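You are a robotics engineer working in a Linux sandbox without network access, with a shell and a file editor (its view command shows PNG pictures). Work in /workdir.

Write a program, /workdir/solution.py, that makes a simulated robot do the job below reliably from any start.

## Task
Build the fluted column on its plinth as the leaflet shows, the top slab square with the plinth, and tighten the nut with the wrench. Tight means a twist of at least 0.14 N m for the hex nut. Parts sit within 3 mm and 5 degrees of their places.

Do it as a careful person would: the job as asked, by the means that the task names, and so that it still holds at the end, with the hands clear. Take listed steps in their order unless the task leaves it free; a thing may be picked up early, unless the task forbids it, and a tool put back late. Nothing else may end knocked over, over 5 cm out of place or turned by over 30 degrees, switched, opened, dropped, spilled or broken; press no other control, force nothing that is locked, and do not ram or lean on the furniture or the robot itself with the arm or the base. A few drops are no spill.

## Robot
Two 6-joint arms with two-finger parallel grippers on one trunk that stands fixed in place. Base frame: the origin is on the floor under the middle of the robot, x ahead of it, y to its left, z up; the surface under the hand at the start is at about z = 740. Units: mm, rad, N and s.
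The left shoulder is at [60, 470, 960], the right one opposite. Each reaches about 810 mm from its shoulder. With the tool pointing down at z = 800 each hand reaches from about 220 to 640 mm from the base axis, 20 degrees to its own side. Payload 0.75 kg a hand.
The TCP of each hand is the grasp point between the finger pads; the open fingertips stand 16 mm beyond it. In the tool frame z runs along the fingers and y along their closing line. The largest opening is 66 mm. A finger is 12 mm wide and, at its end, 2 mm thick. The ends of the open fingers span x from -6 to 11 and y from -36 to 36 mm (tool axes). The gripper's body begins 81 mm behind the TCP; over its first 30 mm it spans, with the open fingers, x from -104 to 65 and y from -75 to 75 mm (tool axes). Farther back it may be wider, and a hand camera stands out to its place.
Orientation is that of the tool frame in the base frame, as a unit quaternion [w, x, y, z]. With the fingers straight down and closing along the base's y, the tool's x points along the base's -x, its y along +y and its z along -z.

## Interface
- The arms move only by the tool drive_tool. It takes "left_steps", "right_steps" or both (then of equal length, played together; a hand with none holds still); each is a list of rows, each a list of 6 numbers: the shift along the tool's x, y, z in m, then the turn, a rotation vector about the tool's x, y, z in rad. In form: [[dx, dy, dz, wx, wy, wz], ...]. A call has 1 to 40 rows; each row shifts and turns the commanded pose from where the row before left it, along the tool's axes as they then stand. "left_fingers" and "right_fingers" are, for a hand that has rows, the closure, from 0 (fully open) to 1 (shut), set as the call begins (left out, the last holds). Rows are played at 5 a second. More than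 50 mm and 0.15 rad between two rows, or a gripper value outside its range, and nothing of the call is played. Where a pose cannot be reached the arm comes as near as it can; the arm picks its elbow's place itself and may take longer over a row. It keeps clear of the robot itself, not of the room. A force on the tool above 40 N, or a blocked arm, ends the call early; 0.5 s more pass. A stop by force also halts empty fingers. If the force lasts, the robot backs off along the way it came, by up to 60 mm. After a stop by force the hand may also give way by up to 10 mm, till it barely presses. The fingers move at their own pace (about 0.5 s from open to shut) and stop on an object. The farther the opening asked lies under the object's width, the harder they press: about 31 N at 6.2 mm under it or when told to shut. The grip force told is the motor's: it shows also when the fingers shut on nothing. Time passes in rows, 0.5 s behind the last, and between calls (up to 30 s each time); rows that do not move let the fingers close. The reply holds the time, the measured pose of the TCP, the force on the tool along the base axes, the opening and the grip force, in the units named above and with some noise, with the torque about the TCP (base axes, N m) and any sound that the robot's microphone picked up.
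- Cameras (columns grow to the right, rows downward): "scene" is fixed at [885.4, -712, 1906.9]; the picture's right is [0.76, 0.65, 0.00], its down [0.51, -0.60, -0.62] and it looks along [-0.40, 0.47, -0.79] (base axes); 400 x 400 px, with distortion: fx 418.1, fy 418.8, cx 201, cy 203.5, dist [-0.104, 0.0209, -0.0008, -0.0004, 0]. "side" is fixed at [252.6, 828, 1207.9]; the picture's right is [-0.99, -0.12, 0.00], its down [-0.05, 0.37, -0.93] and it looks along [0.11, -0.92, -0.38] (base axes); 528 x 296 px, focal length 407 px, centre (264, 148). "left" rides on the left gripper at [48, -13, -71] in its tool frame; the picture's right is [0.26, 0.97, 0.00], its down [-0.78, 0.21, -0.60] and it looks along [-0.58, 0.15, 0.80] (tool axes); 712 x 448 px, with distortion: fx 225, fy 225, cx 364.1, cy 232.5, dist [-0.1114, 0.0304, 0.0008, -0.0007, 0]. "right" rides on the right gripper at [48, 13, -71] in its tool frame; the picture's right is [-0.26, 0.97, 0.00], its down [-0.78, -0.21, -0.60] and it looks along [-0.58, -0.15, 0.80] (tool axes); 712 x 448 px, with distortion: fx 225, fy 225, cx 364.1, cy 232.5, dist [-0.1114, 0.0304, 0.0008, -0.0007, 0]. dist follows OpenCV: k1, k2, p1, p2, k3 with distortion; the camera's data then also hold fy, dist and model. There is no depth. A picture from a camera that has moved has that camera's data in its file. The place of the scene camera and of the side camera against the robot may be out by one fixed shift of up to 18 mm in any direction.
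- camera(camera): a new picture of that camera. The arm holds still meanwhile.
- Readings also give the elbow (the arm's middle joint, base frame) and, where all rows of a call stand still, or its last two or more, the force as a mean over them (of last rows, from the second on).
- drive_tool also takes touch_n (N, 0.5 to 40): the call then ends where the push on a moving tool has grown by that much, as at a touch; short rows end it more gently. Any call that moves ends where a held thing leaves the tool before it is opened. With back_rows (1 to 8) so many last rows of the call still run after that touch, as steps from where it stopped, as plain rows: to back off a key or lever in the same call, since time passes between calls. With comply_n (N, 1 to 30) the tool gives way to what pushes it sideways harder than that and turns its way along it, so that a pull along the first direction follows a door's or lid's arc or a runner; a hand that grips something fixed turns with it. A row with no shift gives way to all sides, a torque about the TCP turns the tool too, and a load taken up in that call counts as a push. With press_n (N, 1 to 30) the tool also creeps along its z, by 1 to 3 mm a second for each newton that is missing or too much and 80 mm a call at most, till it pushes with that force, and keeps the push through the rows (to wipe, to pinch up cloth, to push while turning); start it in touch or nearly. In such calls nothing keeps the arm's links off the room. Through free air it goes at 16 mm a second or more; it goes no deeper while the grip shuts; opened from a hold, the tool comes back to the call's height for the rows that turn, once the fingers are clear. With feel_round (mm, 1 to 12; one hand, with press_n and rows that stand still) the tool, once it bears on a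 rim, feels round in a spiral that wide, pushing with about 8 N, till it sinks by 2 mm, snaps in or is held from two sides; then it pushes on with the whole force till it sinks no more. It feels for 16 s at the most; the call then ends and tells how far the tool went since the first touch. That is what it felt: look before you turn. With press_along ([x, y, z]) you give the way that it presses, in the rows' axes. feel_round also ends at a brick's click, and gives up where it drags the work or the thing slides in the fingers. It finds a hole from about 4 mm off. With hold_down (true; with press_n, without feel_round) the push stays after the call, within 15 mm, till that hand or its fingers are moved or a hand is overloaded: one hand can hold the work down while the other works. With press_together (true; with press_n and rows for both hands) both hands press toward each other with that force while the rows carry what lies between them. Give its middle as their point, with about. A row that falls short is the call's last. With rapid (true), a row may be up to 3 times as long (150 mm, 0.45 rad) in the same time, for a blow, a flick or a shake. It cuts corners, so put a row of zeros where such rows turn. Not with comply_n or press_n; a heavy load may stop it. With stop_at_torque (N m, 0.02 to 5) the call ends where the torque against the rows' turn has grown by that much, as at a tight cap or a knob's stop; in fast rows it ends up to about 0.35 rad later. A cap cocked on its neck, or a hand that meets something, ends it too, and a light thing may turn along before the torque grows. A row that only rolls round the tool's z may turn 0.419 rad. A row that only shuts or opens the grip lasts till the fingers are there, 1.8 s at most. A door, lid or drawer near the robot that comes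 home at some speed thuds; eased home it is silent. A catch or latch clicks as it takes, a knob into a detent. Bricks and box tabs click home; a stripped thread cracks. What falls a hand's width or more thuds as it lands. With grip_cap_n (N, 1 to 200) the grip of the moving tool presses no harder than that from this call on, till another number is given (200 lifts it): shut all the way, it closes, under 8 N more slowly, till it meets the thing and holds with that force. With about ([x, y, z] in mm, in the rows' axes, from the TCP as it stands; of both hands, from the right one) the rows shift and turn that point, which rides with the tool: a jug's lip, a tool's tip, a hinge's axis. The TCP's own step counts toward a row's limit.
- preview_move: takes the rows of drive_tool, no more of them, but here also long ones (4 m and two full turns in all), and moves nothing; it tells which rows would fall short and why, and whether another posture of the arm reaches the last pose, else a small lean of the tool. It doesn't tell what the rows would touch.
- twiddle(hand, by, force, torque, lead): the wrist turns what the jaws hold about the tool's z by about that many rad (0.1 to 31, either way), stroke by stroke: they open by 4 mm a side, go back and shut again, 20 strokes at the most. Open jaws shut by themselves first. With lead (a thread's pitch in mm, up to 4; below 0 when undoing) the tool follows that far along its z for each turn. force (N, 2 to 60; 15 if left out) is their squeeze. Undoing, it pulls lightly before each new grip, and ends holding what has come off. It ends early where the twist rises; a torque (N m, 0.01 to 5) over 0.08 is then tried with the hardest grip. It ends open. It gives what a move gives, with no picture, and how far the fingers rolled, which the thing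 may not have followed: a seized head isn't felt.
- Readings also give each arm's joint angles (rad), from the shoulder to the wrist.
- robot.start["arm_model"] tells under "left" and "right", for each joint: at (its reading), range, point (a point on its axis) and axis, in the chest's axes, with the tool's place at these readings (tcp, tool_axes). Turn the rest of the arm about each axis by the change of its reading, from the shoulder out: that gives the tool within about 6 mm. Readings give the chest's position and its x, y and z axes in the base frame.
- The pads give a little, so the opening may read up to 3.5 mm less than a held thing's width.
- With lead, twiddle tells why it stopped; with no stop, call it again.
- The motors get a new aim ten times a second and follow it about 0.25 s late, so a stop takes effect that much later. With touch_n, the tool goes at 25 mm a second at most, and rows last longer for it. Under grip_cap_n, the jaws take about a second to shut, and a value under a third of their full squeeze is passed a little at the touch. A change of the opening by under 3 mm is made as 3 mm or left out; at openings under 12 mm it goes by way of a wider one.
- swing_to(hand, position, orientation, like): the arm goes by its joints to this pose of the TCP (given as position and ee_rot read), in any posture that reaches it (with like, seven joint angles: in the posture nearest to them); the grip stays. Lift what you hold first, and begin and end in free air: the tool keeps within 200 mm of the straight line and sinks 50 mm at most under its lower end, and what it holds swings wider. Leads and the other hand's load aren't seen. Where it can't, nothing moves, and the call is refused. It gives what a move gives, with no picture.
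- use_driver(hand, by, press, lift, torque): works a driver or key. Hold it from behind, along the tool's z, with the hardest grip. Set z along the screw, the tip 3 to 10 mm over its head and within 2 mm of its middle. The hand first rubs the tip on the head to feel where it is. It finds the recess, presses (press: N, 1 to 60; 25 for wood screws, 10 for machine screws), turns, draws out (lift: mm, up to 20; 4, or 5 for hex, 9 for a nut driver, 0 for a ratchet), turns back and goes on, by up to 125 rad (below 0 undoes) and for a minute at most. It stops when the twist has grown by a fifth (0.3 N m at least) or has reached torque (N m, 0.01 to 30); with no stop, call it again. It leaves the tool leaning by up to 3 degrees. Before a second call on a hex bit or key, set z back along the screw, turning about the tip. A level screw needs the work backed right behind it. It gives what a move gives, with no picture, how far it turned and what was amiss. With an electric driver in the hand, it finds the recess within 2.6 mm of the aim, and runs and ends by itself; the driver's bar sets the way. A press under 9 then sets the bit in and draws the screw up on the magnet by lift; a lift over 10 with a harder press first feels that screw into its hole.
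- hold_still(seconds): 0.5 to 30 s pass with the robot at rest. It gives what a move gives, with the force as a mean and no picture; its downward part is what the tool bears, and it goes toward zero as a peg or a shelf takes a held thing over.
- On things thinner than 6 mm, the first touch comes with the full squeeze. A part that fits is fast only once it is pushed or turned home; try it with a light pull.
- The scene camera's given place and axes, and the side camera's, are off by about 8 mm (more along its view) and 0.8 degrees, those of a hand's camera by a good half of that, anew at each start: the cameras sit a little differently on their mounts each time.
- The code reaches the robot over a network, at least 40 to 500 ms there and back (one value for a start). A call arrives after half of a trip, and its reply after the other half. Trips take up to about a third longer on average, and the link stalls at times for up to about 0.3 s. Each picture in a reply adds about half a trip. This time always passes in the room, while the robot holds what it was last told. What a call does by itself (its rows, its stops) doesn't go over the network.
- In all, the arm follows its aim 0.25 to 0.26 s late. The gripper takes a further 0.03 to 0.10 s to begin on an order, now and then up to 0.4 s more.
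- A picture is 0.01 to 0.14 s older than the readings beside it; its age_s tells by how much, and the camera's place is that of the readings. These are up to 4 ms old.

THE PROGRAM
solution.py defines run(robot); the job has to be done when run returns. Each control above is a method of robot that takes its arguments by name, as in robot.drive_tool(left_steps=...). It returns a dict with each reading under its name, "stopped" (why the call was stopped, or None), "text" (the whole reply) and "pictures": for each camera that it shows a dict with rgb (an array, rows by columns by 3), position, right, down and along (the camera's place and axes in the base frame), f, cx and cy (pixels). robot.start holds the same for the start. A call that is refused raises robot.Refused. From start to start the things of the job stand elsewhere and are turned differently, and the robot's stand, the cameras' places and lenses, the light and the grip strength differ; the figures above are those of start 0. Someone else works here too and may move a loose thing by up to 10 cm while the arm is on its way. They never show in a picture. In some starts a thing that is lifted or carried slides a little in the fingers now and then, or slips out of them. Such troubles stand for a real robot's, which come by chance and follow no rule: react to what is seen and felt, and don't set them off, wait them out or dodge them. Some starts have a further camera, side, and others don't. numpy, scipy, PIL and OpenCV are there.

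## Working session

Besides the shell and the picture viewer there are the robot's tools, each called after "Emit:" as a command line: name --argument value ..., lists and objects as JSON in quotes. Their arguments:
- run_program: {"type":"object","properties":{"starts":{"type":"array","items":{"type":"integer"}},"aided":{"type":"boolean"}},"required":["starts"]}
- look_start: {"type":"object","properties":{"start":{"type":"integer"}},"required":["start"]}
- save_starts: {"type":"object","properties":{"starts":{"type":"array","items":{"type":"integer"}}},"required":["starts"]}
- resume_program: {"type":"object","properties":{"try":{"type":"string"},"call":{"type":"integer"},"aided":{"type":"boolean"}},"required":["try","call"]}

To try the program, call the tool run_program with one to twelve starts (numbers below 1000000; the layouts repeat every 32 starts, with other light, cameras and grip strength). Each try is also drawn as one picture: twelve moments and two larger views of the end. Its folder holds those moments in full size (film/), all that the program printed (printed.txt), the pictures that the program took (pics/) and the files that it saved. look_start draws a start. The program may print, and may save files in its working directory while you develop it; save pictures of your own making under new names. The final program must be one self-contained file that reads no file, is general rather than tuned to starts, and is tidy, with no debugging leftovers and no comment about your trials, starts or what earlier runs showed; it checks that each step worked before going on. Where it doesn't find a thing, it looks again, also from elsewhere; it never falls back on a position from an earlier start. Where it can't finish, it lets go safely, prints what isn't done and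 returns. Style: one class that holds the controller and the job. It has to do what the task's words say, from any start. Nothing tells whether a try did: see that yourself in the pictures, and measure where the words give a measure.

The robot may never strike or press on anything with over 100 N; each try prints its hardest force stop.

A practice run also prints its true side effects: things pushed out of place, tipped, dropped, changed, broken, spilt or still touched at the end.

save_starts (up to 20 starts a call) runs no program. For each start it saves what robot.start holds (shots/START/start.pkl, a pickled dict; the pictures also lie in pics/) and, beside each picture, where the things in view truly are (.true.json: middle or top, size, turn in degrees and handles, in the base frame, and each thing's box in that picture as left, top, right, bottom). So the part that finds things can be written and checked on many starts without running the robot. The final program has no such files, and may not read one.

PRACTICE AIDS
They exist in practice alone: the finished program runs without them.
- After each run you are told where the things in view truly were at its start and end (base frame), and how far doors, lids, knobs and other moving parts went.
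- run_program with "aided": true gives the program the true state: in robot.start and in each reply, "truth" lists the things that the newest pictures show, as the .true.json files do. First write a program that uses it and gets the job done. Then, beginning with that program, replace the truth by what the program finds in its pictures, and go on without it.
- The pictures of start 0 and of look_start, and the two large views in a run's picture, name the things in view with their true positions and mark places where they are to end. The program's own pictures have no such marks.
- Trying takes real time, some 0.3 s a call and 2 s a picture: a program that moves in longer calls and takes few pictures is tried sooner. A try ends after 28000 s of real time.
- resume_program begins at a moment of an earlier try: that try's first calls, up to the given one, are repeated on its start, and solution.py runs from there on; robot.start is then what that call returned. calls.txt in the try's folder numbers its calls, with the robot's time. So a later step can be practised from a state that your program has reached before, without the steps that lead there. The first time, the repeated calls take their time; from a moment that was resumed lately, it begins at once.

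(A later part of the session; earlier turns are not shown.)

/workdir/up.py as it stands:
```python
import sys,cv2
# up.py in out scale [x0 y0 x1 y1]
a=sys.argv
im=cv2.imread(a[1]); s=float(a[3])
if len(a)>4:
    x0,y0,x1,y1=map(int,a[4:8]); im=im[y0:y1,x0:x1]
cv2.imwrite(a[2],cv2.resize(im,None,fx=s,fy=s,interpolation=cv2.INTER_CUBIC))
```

View /workdir/v/a.png

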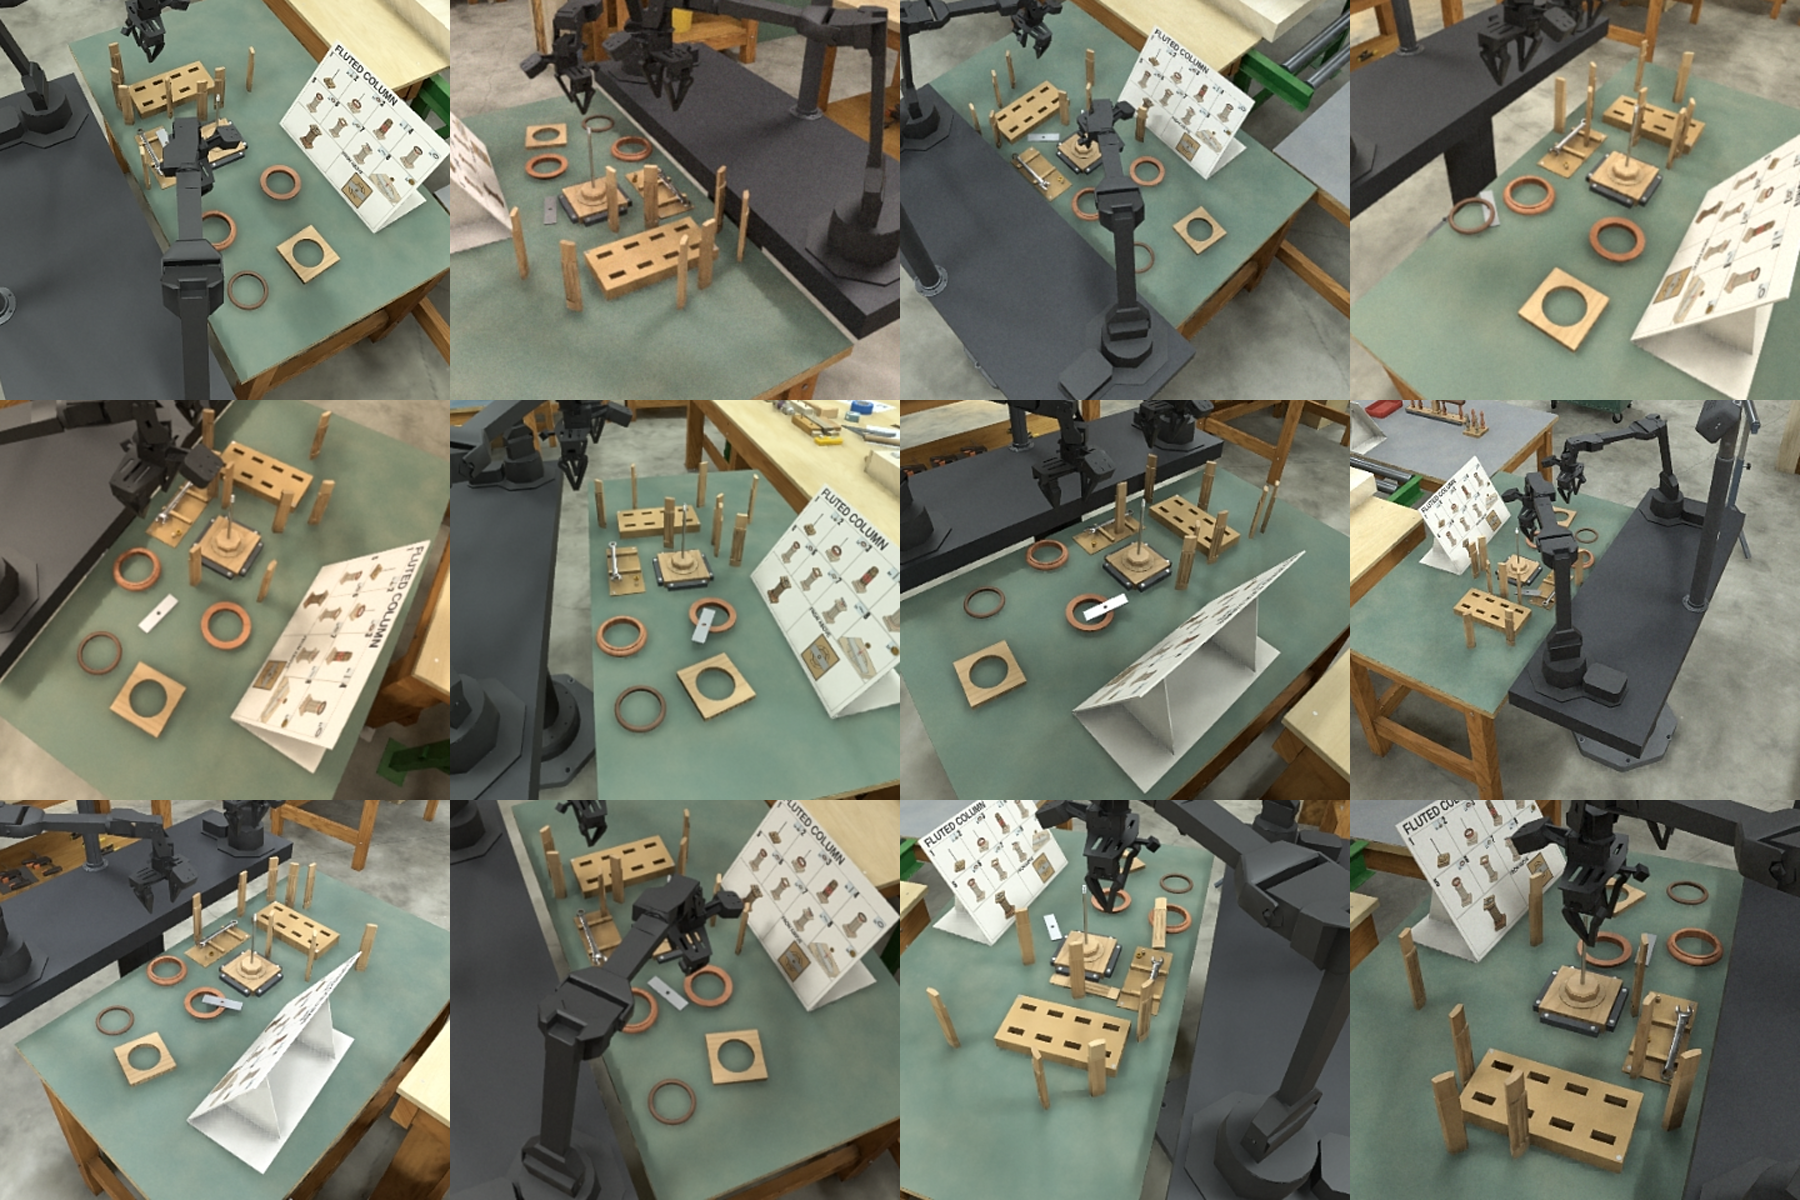

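```bash
cd /workdir; python3 - <<'E'
import json,glob
names=set()
for s in range(32):
    t={}
    for c in ['scene','left','right','side']:
        d=json.load(open(f'shots/{s}/pics/000_{c}.true.json'))
        for th in d['things']: t[(th['name'],tuple(th['centre']))]=th
    o=[]
    for th in t.values():
        names.add((th['name'],tuple(th['size'])))
        if th['tilt'] or (th['name']=='fluted stave' and th['centre'][2]!=821) or (th['name'] in('steel strap','hex nut') and th['centre'][2] not in (742,748)): o.append((th['name'],th['centre'],th['tilt'],th['foot_top_z']))
    print(s,o)
for n in sorted(names): print(n)
E
python3 up.py shots/11/pics/000_left.png v/a.png 2; python3 up.py shots/8/pics/000_left.png v/b.png 2
```

```text
0 [('steel strap', [285.0, 40.0, 759.0], 0, [757.0, 762.0]), ('spanner', [235.0, 40.0, 759.0], 2, [754.0, 764.0])]
1 [('steel strap', [335.0, 294.0, 759.0], 0, [757.0, 762.0]), ('hex nut', [346.0, 194.0, 753.0], 57, [744.0, 761.0]), ('spanner', [285.0, 290.0, 759.0], 2, [754.0, 764.0])]
2 [('spanner', [235.0, 40.0, 759.0], 2, [754.0, 764.0])]
3 [('spanner', [235.0, 140.0, 759.0], 2, [754.0, 764.0])]
4 [('fluted stave', [425.0, 5.0, 826.0], 0, [745.0, 907.0]), ('thin neck ring', [351.0, -346.0, 748.0], 4, [738.0, 758.0]), ('spanner', [385.0, -10.0, 759.0], 2, [754.0, 764.0])]
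5 [('fluted stave', [303.0, 59.0, 826.0], 0, [745.0, 907.0]), ('spanner', [235.0, -10.0, 759.0], 2, [754.0, 764.0])]
6 [('steel strap', [519.0, -228.0, 758.0], 0, [756.0, 761.0]), ('spanner', [335.0, 40.0, 759.0], 2, [754.0, 764.0])]
7 [('fluted stave', [277.0, 43.0, 826.0], 0, [745.0, 907.0]), ('steel strap', [487.0, -170.0, 758.0], 17, [740.0, 776.0]), ('hex nut', [286.0, -55.0, 760.0], 2, [757.0, 764.0]), ('spanner', [235.0, 40.0, 759.0], 2, [754.0, 764.0])]
8 [('steel strap', [371.0, 136.0, 755.0], 14, [740.0, 770.0]), ('spanner', [285.0, 90.0, 759.0], 2, [754.0, 764.0])]
9 [('steel strap', [493.0, -106.0, 758.0], 0, [756.0, 761.0]), ('spanner', [285.0, 90.0, 759.0], 2, [754.0, 764.0])]
10 [('fluted stave', [340.0, 151.0, 826.0], 0, [745.0, 907.0]), ('spanner', [285.0, 90.0, 759.0], 2, [754.0, 764.0])]
11 [('fluted stave', [316.0, -112.0, 766.0], 77, [739.0, 794.0]), ('fluted stave', [438.0, 137.0, 746.0], 90, [740.0, 753.0]), ('spanner', [295.0, 94.0, 759.0], 2, [754.0, 764.0])]
12 [('fluted stave', [282.0, 217.0, 826.0], 0, [745.0, 907.0]), ('spanner', [235.0, 140.0, 759.0], 2, [754.0, 764.0])]
13 [('steel strap', [350.0, 147.0, 756.0], 15, [740.0, 773.0]), ('spanner', [285.0, 90.0, 759.0], 2, [754.0, 764.0])]
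14 [('spanner', [285.0, 90.0, 759.0], 2, [754.0, 764.0])]
15 [('spanner', [292.0, 41.0, 759.0], 2, [754.0, 764.0])]
16 [('fluted stave', [329.0, 163.0, 826.0], 0, [745.0, 907.0]), ('spanner', [285.0, 90.0, 759.0], 2, [754.0, 764.0])]
17 [('hex nut', [338.0, 56.0, 752.0], 51, [745.0, 759.0]), ('spanner', [292.0, 123.0, 759.0], 2, [754.0, 764.0])]
18 [('spanner', [285.0, 90.0, 759.0], 2, [754.0, 764.0])]
19 [('fluted stave', [280.0, -181.0, 746.0], 90, [740.0, 753.0]), ('steel strap', [392.0, 63.0, 757.0], 11, [745.0, 770.0]), ('spanner', [335.0, 40.0, 759.0], 2, [754.0, 764.0])]
20 [('fluted stave', [334.0, -36.0, 826.0], 0, [745.0, 907.0]), ('hex nut', [335.0, -155.0, 760.0], 0, [757.0, 763.0])]
21 []
22 [('fluted stave', [397.0, 152.0, 826.0], 0, [745.0, 907.0]), ('fluted stave', [394.0, 91.0, 826.0], 0, [745.0, 907.0]), ('hex nut', [373.0, -3.0, 752.0], 41, [744.0, 760.0]), ('spanner', [335.0, 90.0, 759.0], 2, [754.0, 764.0])]
23 []
24 [('fluted stave', [349.0, 368.0, 826.0], 0, [745.0, 907.0]), ('spanner', [285.0, 290.0, 759.0], 2, [754.0, 764.0])]
25 [('spanner', [285.0, 90.0, 759.0], 2, [754.0, 764.0])]
26 [('spanner', [285.0, 140.0, 759.0], 2, [754.0, 764.0])]
27 [('fluted stave', [343.0, 59.0, 826.0], 0, [745.0, 907.0]), ('spanner', [285.0, -10.0, 759.0], 2, [754.0, 764.0])]
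28 [('hex nut', [335.0, -5.0, 760.0], 0, [757.0, 763.0]), ('spanner', [285.0, 90.0, 759.0], 2, [754.0, 764.0])]
29 [('spanner', [335.0, 90.0, 759.0], 2, [754.0, 764.0])]
30 [('spanner', [287.0, 89.0, 759.0], 2, [754.0, 764.0])]
31 [('fluted stave', [463.0, 144.0, 746.0], 90, [740.0, 753.0]), ('spanner', [283.0, 94.0, 759.0], 2, [754.0, 764.0])]
('base ring', (115.0, 115.0, 20.0))
('column leaflet', (420.0, 193.0, 265.0))
('column plinth', (120.0, 120.0, 210.0))
('flared ring', (110.0, 110.0, 16.0))
('fluted stave', (13.0, 32.0, 162.0))
('hex nut', (13.0, 15.0, 6.0))
('spanner', (174.0, 30.0, 9.0))
('square top slab', (114.0, 114.0, 14.0))
('steel strap', (104.0, 28.0, 5.0))
('thin neck ring', (98.0, 98.0, 10.0))
```

View /workdir/v/a.png

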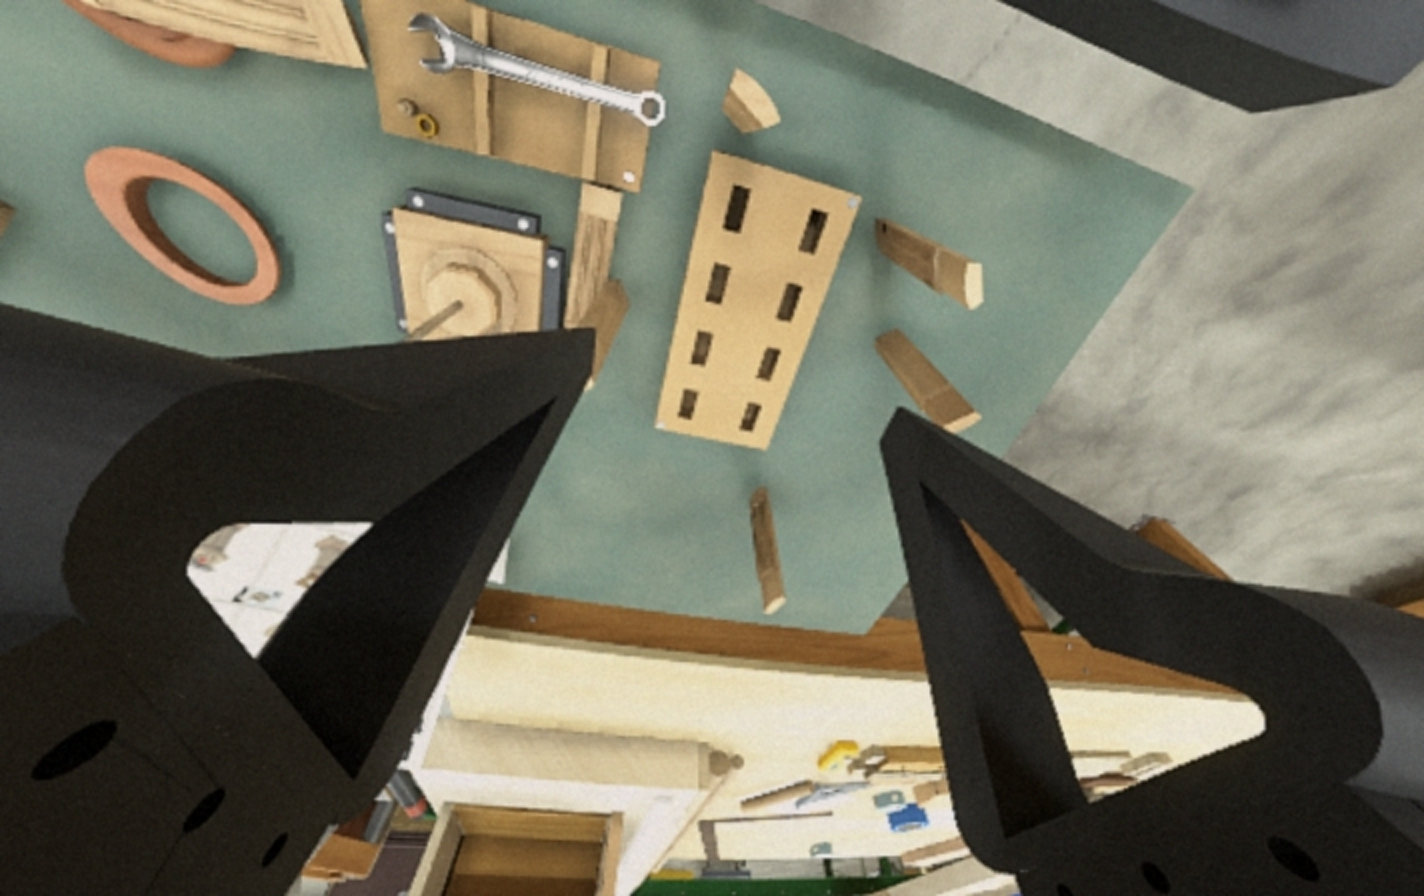

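Emit:
look_start --start 8

```text
t: 0.0
left_position: [313.1, 167.3, 1074.6]
left_ee_rot: [-0.003, 0.001, 1.0, 0.004]
left_contact_force: [0.8, 0.7, -0.5]
left_wrist_torque: [-0.01, -0.04, -0.03]
left_width: 66.0
left_finger_force: 0.0
left_joint angles: [0.874, 0.131, 0.0, 1.36, 0.0, 1.665, 0.873]
left_elbow: [123.0, 395.0, 1250.0]
right_position: [331.1, -125.3, 1037.1]
right_ee_rot: [-0.004, 0.0, 1.0, -0.005]
right_contact_force: [0.2, 0.0, 0.3]
right_wrist_torque: [0.01, -0.03, 0.01]
right_width: 66.0
right_finger_force: 0.1
right_joint angles: [0.904, 0.284, 0.0, 1.269, 0.0, 1.6, 0.904]
right_elbow: [146.9, -359.1, 1230.8]
chest position: [-0.2, 0.1, 959.8]
chest axes: [[1.0, -0.0002, 0.0], [0.0002, 1.0, 0.0], [0.0, 0.0, 1.0]]
pictures: runs/003_start8/pics/000_scene.png, runs/003_start8/pics/000_right.png, runs/003_start8/pics/000_left.png, runs/003_start8/pics/000_side.png
```

```bash
cd /workdir; cat > lib0.py <<'E'
import numpy as np, cv2, pickle, time
from scipy.spatial.transform import Rotation as Rot
np.set_printoptions(precision=2,suppress=True,linewidth=160)
def q2R(q): return Rot.from_quat([q[1],q[2],q[3],q[0]]).as_matrix()
DOWN=np.diag([-1.,1,-1])
def Rz(a): return Rot.from_euler('z',a,degrees=True).as_matrix()
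def Ry(a): return Rot.from_euler('y',a,degrees=True).as_matrix()
def Rx(a): return Rot.from_euler('x',a,degrees=True).as_matrix()
class X:
    def __init__(s,robot):
        s.r=robot; s.last=robot.start; s.log=[]
        s.cmd={h:s.pose(h) for h in('left','right')}
    def pose(s,h): return np.array(s.last[h+'_position']),q2R(s.last[h+'_ee_rot'])
    def rec(s,tag,o):
        s.last=o; s.log.append((tag,o)); return o
    def move(s,h,p,R,step=30.,ast=0.12,tail=0,frm=None,**kw):
        p=np.array(p,float)
        p0,R0=frm or s.cmd[h]
        w=Rot.from_matrix(R0.T@R).as_rotvec()
        n=int(max(1,np.ceil(np.linalg.norm(p-p0)/step),np.ceil(np.linalg.norm(w)/ast)))
        rows=[];Rc=R0
        for i in range(n):
            rows.append(list(Rc.T@(p-p0)/n/1000)+list(w/n)); Rc=Rc@Rot.from_rotvec(w/n).as_matrix()
        rows+=[[0]*6]*tail
        for i in range(0,len(rows),40):
            o=s.rec('move',s.r.drive_tool(**{h+'_steps':[[float(v) for v in r] for r in rows[i:i+40]]},**kw))
        s.cmd[h]=(p,R)
        pm,Rm=s.pose(h)
        print('t',o['t'],h,'to',p,'err',pm-p,np.degrees(Rot.from_matrix(Rm@R.T).as_rotvec()),'F',o[h+'_contact_force'],'w',o[h+'_width'],o['stopped'],list(o.get('pictures',{})))
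        return o
    def pic(s,c):
        o=s.rec('pic',s.r.camera(camera=c)); return o
    def save(s): pickle.dump(s.log,open('log.pkl','wb'))
E
cat lib0.py - > solution.py <<'E'
def run(robot):
    x=X(robot)
    o=x.move('right',[330,-200,1050],DOWN)
    print(o['text'])
    R=Ry(-18)@DOWN
    for (px,py,pz) in [(520,-160,1010),(590,-50,1010),(590,-160,1010),(590,-280,1010),(540,-280,920),(540,-160,920),(540,-160,980)]:
        x.move('right',[px,py,pz],R); o=x.pic('right')
    print(o['text'])
    x.move('right',[330,-200,1000],DOWN)
    x.move('right',[300,-180,830],DOWN);x.pic('right')
    x.move('right',[440,-190,830],DOWN);x.pic('right')
    x.move('right',[400,-400,830],DOWN);x.pic('right')
    x.move('right',[250,-360,830],DOWN);x.pic('right')
    x.move('right',[400,-190,830],Rz(70)@DOWN);x.pic('right')
    x.move('right',[400,-110,850],Rz(90)@DOWN);x.pic('right')
    x.move('right',[290,-60,800],Rz(90)@DOWN);x.pic('right')
    x.move('right',[290,-200,1000],DOWN);x.pic('right')
    x.save()
E
```

```text
(no output)
```

Emit:
run_program --starts '[0]' --aided true

```text
start 0: the program ran to its end; ended at 40 s after 32 calls; force stops 0; side effects: none; picture: runs/004_start0/film.png
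truly, at the start (base frame, mm): fluted stave middle [342.0, 331.0, 821.0], turned -73.0 degrees; fluted stave middle [689.0, 142.0, 821.0], turned -128.0 degrees; fluted stave middle [610.0, 189.0, 821.0], turned -12.0 degrees; fluted stave middle [578.0, 0.0, 821.0], turned -69.0 degrees; fluted stave middle [394.0, 120.0, 821.0], turned 58.0 degrees; fluted stave middle [589.0, 57.0, 821.0], turned -12.0 degrees; fluted stave middle [524.0, 129.0, 821.0], turned 25.0 degrees; fluted stave middle [222.0, 185.0, 821.0], turned -141.0 degrees; base ring middle [310.0, -182.0, 750.0], turned 168.0 degrees; thin neck ring middle [266.0, -355.0, 745.0], turned -161.0 degrees; flared ring middle [471.0, -191.0, 748.0], turned -154.0 degrees; square top slab middle [460.0, -406.0, 747.0], turned 33.0 degrees; steel strap middle [285.0, 40.0, 759.0], turned -90.0 degrees; hex nut middle [296.0, -43.0, 748.0], turned -85.0 degrees; spanner middle [235.0, 40.0, 759.0], turned -90.0 degrees; column plinth middle [415.0, -10.0, 845.0], turned -90.0 degrees
truly, at the end (base frame, mm): fluted stave middle [342.0, 331.0, 821.0], turned -73.0 degrees; fluted stave middle [689.0, 142.0, 821.0], turned -128.0 degrees; fluted stave middle [610.0, 189.0, 821.0], turned -12.0 degrees; fluted stave middle [578.0, 0.0, 821.0], turned -69.0 degrees; fluted stave middle [394.0, 120.0, 821.0], turned 58.0 degrees; fluted stave middle [589.0, 57.0, 821.0], turned -12.0 degrees; fluted stave middle [524.0, 129.0, 821.0], turned 25.0 degrees; fluted stave middle [222.0, 185.0, 821.0], turned -141.0 degrees; base ring middle [310.0, -182.0, 750.0], turned 168.0 degrees; thin neck ring middle [266.0, -355.0, 745.0], turned -161.0 degrees; flared ring middle [471.0, -191.0, 748.0], turned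 -154.0 degrees; square top slab middle [460.0, -406.0, 747.0], turned 33.0 degrees; steel strap middle [285.0, 40.0, 759.0], turned -90.0 degrees; hex nut middle [296.0, -43.0, 748.0], turned -85.0 degrees; spanner middle [235.0, 40.0, 759.0], turned -90.0 degrees; column plinth middle [415.0, -10.0, 845.0], turned -90.0 degrees
ontact_force: [0.8, -0.7, 1.4]
left_wrist_torque: [0.08, 0.11, -0.01]
left_width: 65.9
left_finger_force: 0.1
left_joint angles: [0.901, 0.269, 0.0, 1.368, 0.0, 1.518, 0.899]
left_elbow: [145.0, 363.0, 1233.1]
right_position: [332.0, -196.5, 1042.8]
right_ee_rot: [-0.006, 0.0, 1.0, -0.005]
right_contact_force: [6.6, 7.6, 3.1]
right_wrist_torque: [0.06, -0.02, -0.04]
right_width: 65.9
right_finger_force: 0.0
right_joint angles: [0.787, 0.099, 0.0, 1.506, 0.002, 1.553, 0.785]
right_elbow: [123.0, -407.0, 1253.0]
right joints allow a turn about the tool's z of: [2.269, -3.84]
chest position: [-0.1, -0.0, 960.1]
chest axes: [[1.0, 0.0, 0.0], [0.0, 1.0, 0.0], [0.0, 0.0, 1.0]]
t 3.6 right to [ 520. -160. 1010.] err [-5.5 -0.8  1.7] [ 0.24  0.51 -0.08] F [-9.7, -7.0, -3.8] w 65.9 None []
t 5.5 right to [ 590.  -50. 1010.] err [-41.1 -65.7   5.9] [ 0.62 -0.19 -0.25] F [-6.1, -4.7, -0.9] w 65.9 None []
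t 7.7 right to [ 590. -160. 1010.] err [-41.6 -61.5 -17.8] [-0.79  1.9  -0.13] F [11.3, 6.2, 1.8] w 65.9 None []
t 9.8 right to [ 590. -280. 1010.] err [-39.9 -61.8 -12.9] [0.   1.67 0.  ] F [11.5, 3.7, 1.8] w 65.9 None []
t 11.8 right to [ 540. -280.  920.] err [-41.3 -63.9  -9.4] [ 0.13  1.56 -0.1 ] F [9.4, 3.1, -1.3] w 65.9 None []
t 13.9 right to [ 540. -160.  920.] err [-42.8 -66.1   2.4] [ 0.45 -0.06  0.07] F [-8.3, -5.4, -1.1] w 65.9 None []
t 15.5 right to [ 540. -160.  980.] err [-42.7 -65.2 -18.6] [-0.91  1.79 -0.14] F [0.9, -1.1, -4.4] w 65.9 None []
taken
t 18.4 right to [ 330. -200. 1000.] err [-37.5 -61.6  -3. ] [0.   0.11 0.  ] F [5.6, 4.6, 1.5] w 65.9 None []
t 20.4 right to [ 300. -180.  830.] err [-37.7 -61.8   7.7] [ 0.92 -0.69  0.  ] F [2.5, 0.4, 4.4] w 65.9 None []
t 22.7 right to [ 440. -190.  830.] err [-45.1 -62.2   3.6] [ 0.46 -0.23  0.  ] F [-7.2, -3.5, 0.6] w 65.9 None []
t 25.5 right to [ 400. -400.  830.] err [-42.5 -59.7  -4.4] [0.8  1.15 0.11] F [8.3, 0.5, -2.9] w 65.9 None []
t 28.0 right to [ 250. -360.  830.] err [-38.3 -60.7   0.4] [ 0.8  -0.11 -0.23] F [7.3, 1.4, -4.7] w 65.9 None []
t 31.4 right to [ 400. -190.  830.] err [-43.2 -64.7   3.6] [ 0.52 -0.34 -0.62] F [-6.2, -4.4, 0.3] w 65.9 None []
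t 33.3 right to [ 400. -110.  850.] err [-41.9 -65.8   3.7] [ 0.41 -0.24 -0.65] F [-6.0, -6.0, -0.3] w 65.9 None []
t 35.6 right to [290. -60. 800.] err [-37.1 -60.3   8.6] [ 0.89 -0.57 -0.32] F [1.6, 1.6, 4.2] w 65.9 None []
t 39.6 right to [ 290. -200. 1000.] err [-44.2 -63.7  -7.1] [-0.57  0.69  0.34] F [-0.4, 0.2, -5.3] w 65.9 None []
```

```bash
cd /workdir; ls runs/004_start0 runs/004_start0/pics | head -60; head -c 1500 runs/004_start0/calls.txt; cat runs/004_start0/pics/*right.json | head -c 700; python3 - <<'E'
import cv2,glob,numpy as np
f=sorted(glob.glob('runs/004_start0/pics/*_right.png'))
print(f)
ims=[cv2.imread(x)[::-1,::-1] for x in f[1:8]]
ims.append(ims[0]*0)
cv2.imwrite('v/a.png',np.vstack([np.hstack(ims[i*2:i*2+2]) for i in range(4)]))
E
```

```text
runs/004_start0:
calls.txt
film
film.png
log.pkl
pics
printed.txt
solution.py

runs/004_start0/pics:
000_left.json
000_left.png
000_right.json
000_right.png
000_scene.json
000_scene.png
000_side.json
000_side.png
003_right.json
003_right.png
006_right.json
006_right.png
008_right.json
008_right.png
010_right.json
010_right.png
013_right.json
013_right.png
015_right.json
015_right.png
017_right.json
017_right.png
021_right.json
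021_right.png
023_right.json
023_right.png
026_right.json
026_right.png
028_right.json
028_right.png
031_right.json
031_right.png
033_right.json
033_right.png
035_right.json
035_right.png
038_right.json
038_right.png
1 1.4 s drive_tool
2 3.6 s drive_tool
3 3.9 s camera
4 5.5 s drive_tool
5 5.8 s camera
6 7.7 s drive_tool
7 8.0 s camera
8 9.8 s drive_tool
9 10.1 s camera
10 11.8 s drive_tool
11 12.1 s camera
12 13.9 s drive_tool
13 14.2 s camera
14 15.5 s drive_tool
15 15.8 s camera
16 18.4 s drive_tool
17 20.4 s drive_tool
18 20.7 s camera
19 22.7 s drive_tool
20 23.0 s camera
21 25.5 s drive_tool
22 25.8 s camera
23 28.0 s drive_tool
24 28.3 s camera
25 31.4 s drive_tool
26 31.7 s camera
27 33.3 s drive_tool
28 33.6 s camera
29 35.6 s drive_tool
30 35.9 s camera
31 39.6 s drive_tool
32 39.9 s camera
{"position": [278.9, -122.3, 1089.9], "right": [0.2535, 0.9673, -0.0103], "down": [0.7801, -0.1982, 0.5935], "along": [0.572, -0.1584, -0.8048], "f": 225.0, "cx": 364.1, "cy": 232.5, "fy": 225.0, "dist": [-0.1114, 0.0304, 0.0008, -0.0007, 0], "model": "radial", "age_s": 0.04}{"position": [448.1, -147.5, 1064.5], "right": [0.2432, 0.9666, 0.0804], "down": [0.5594, -0.2075, 0.8025], "along": [0.7925, -0.1502, -0.5912], "f": 225.0, "cx": 364.1, "cy": 232.5, "fy": 225.0, "dist": [-0.1114, 0.0304, 0.0008, -0.0007, 0], "model": "radial", "age_s": 0.05}{"position": [481.4, -102.8, 1071.6], "right": [0.2447, 0.9642, 0.1016], "down": [0.5408, -0.2228, 0.8111], "along": [0.8047, -0.1435, -0.576], "f":['runs/004_start0/pics/000_right.png', 'runs/004_start0/pics/003_right.png', 'runs/004_start0/pics/006_right.png', 'runs/004_start0/pics/008_right.png', 'runs/004_start0/pics/010_right.png', 'runs/004_start0/pics/013_right.png', 'runs/004_start0/pics/015_right.png', 'runs/004_start0/pics/017_right.png',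 'runs/004_start0/pics/021_right.png', 'runs/004_start0/pics/023_right.png', 'runs/004_start0/pics/026_right.png', 'runs/004_start0/pics/028_right.png', 'runs/004_start0/pics/031_right.png', 'runs/004_start0/pics/033_right.png', 'runs/004_start0/pics/035_right.png', 'runs/004_start0/pics/038_right.png']
```

View /workdir/v/a.png

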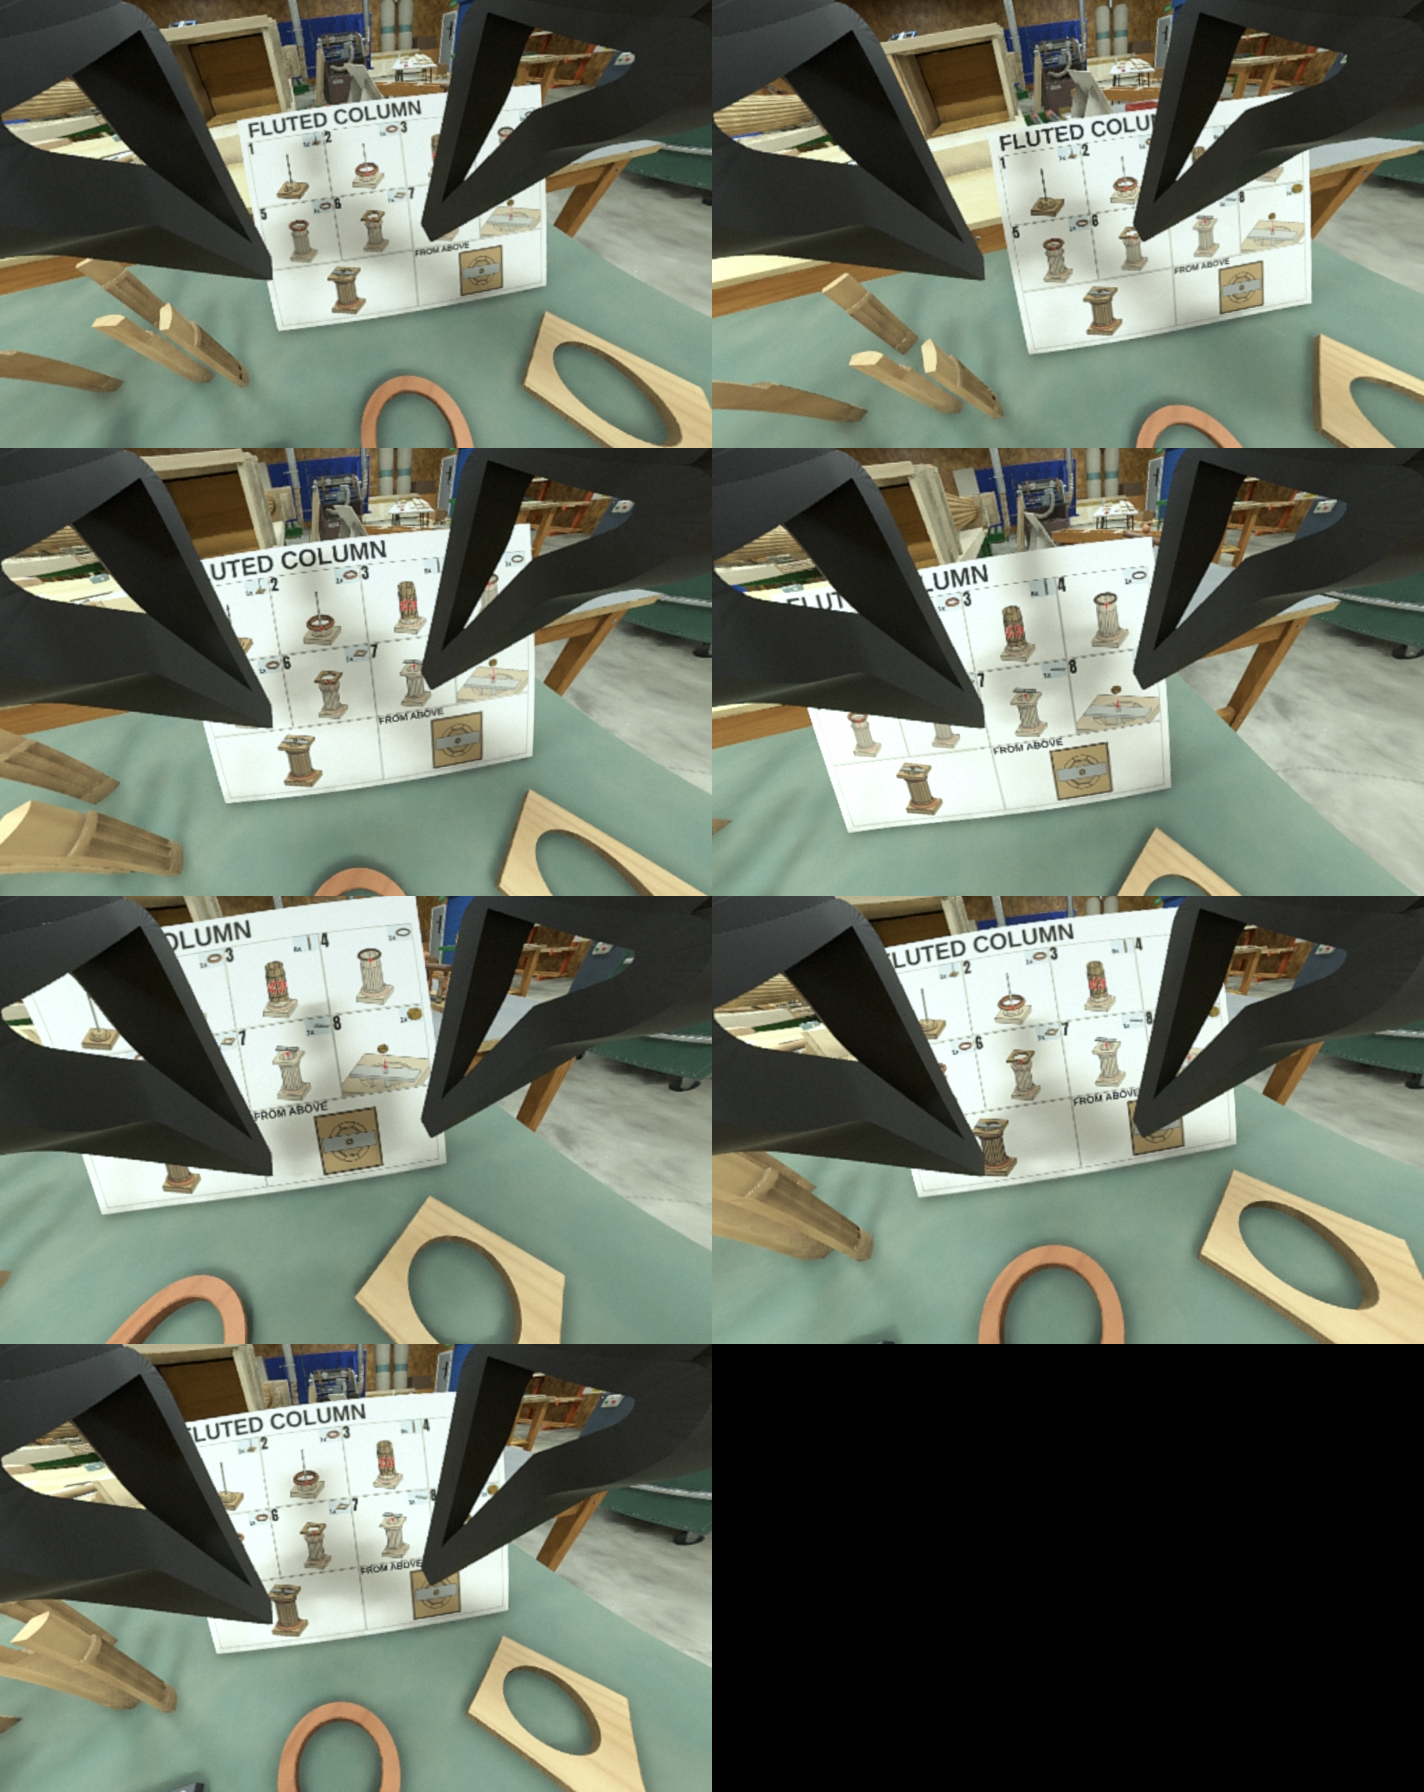

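```bash
cd /workdir; python3 - <<'E'
import cv2,glob,numpy as np
f=sorted(glob.glob('runs/004_start0/pics/*_right.png'))
a=cv2.imread(f[5])[::-1,::-1][30:280,220:460]; b=cv2.imread(f[3])[::-1,::-1][110:360,200:440]
cv2.imwrite('v/a.png',cv2.resize(np.hstack([a,b]),None,fx=4,fy=4,interpolation=cv2.INTER_CUBIC))
ims=[cv2.imread(x) for x in f[8:16]]
cv2.imwrite('v/b.png',np.vstack([np.hstack(ims[i*2:i*2+2]) for i in range(4)]))
E
```

```text
(no output)
```

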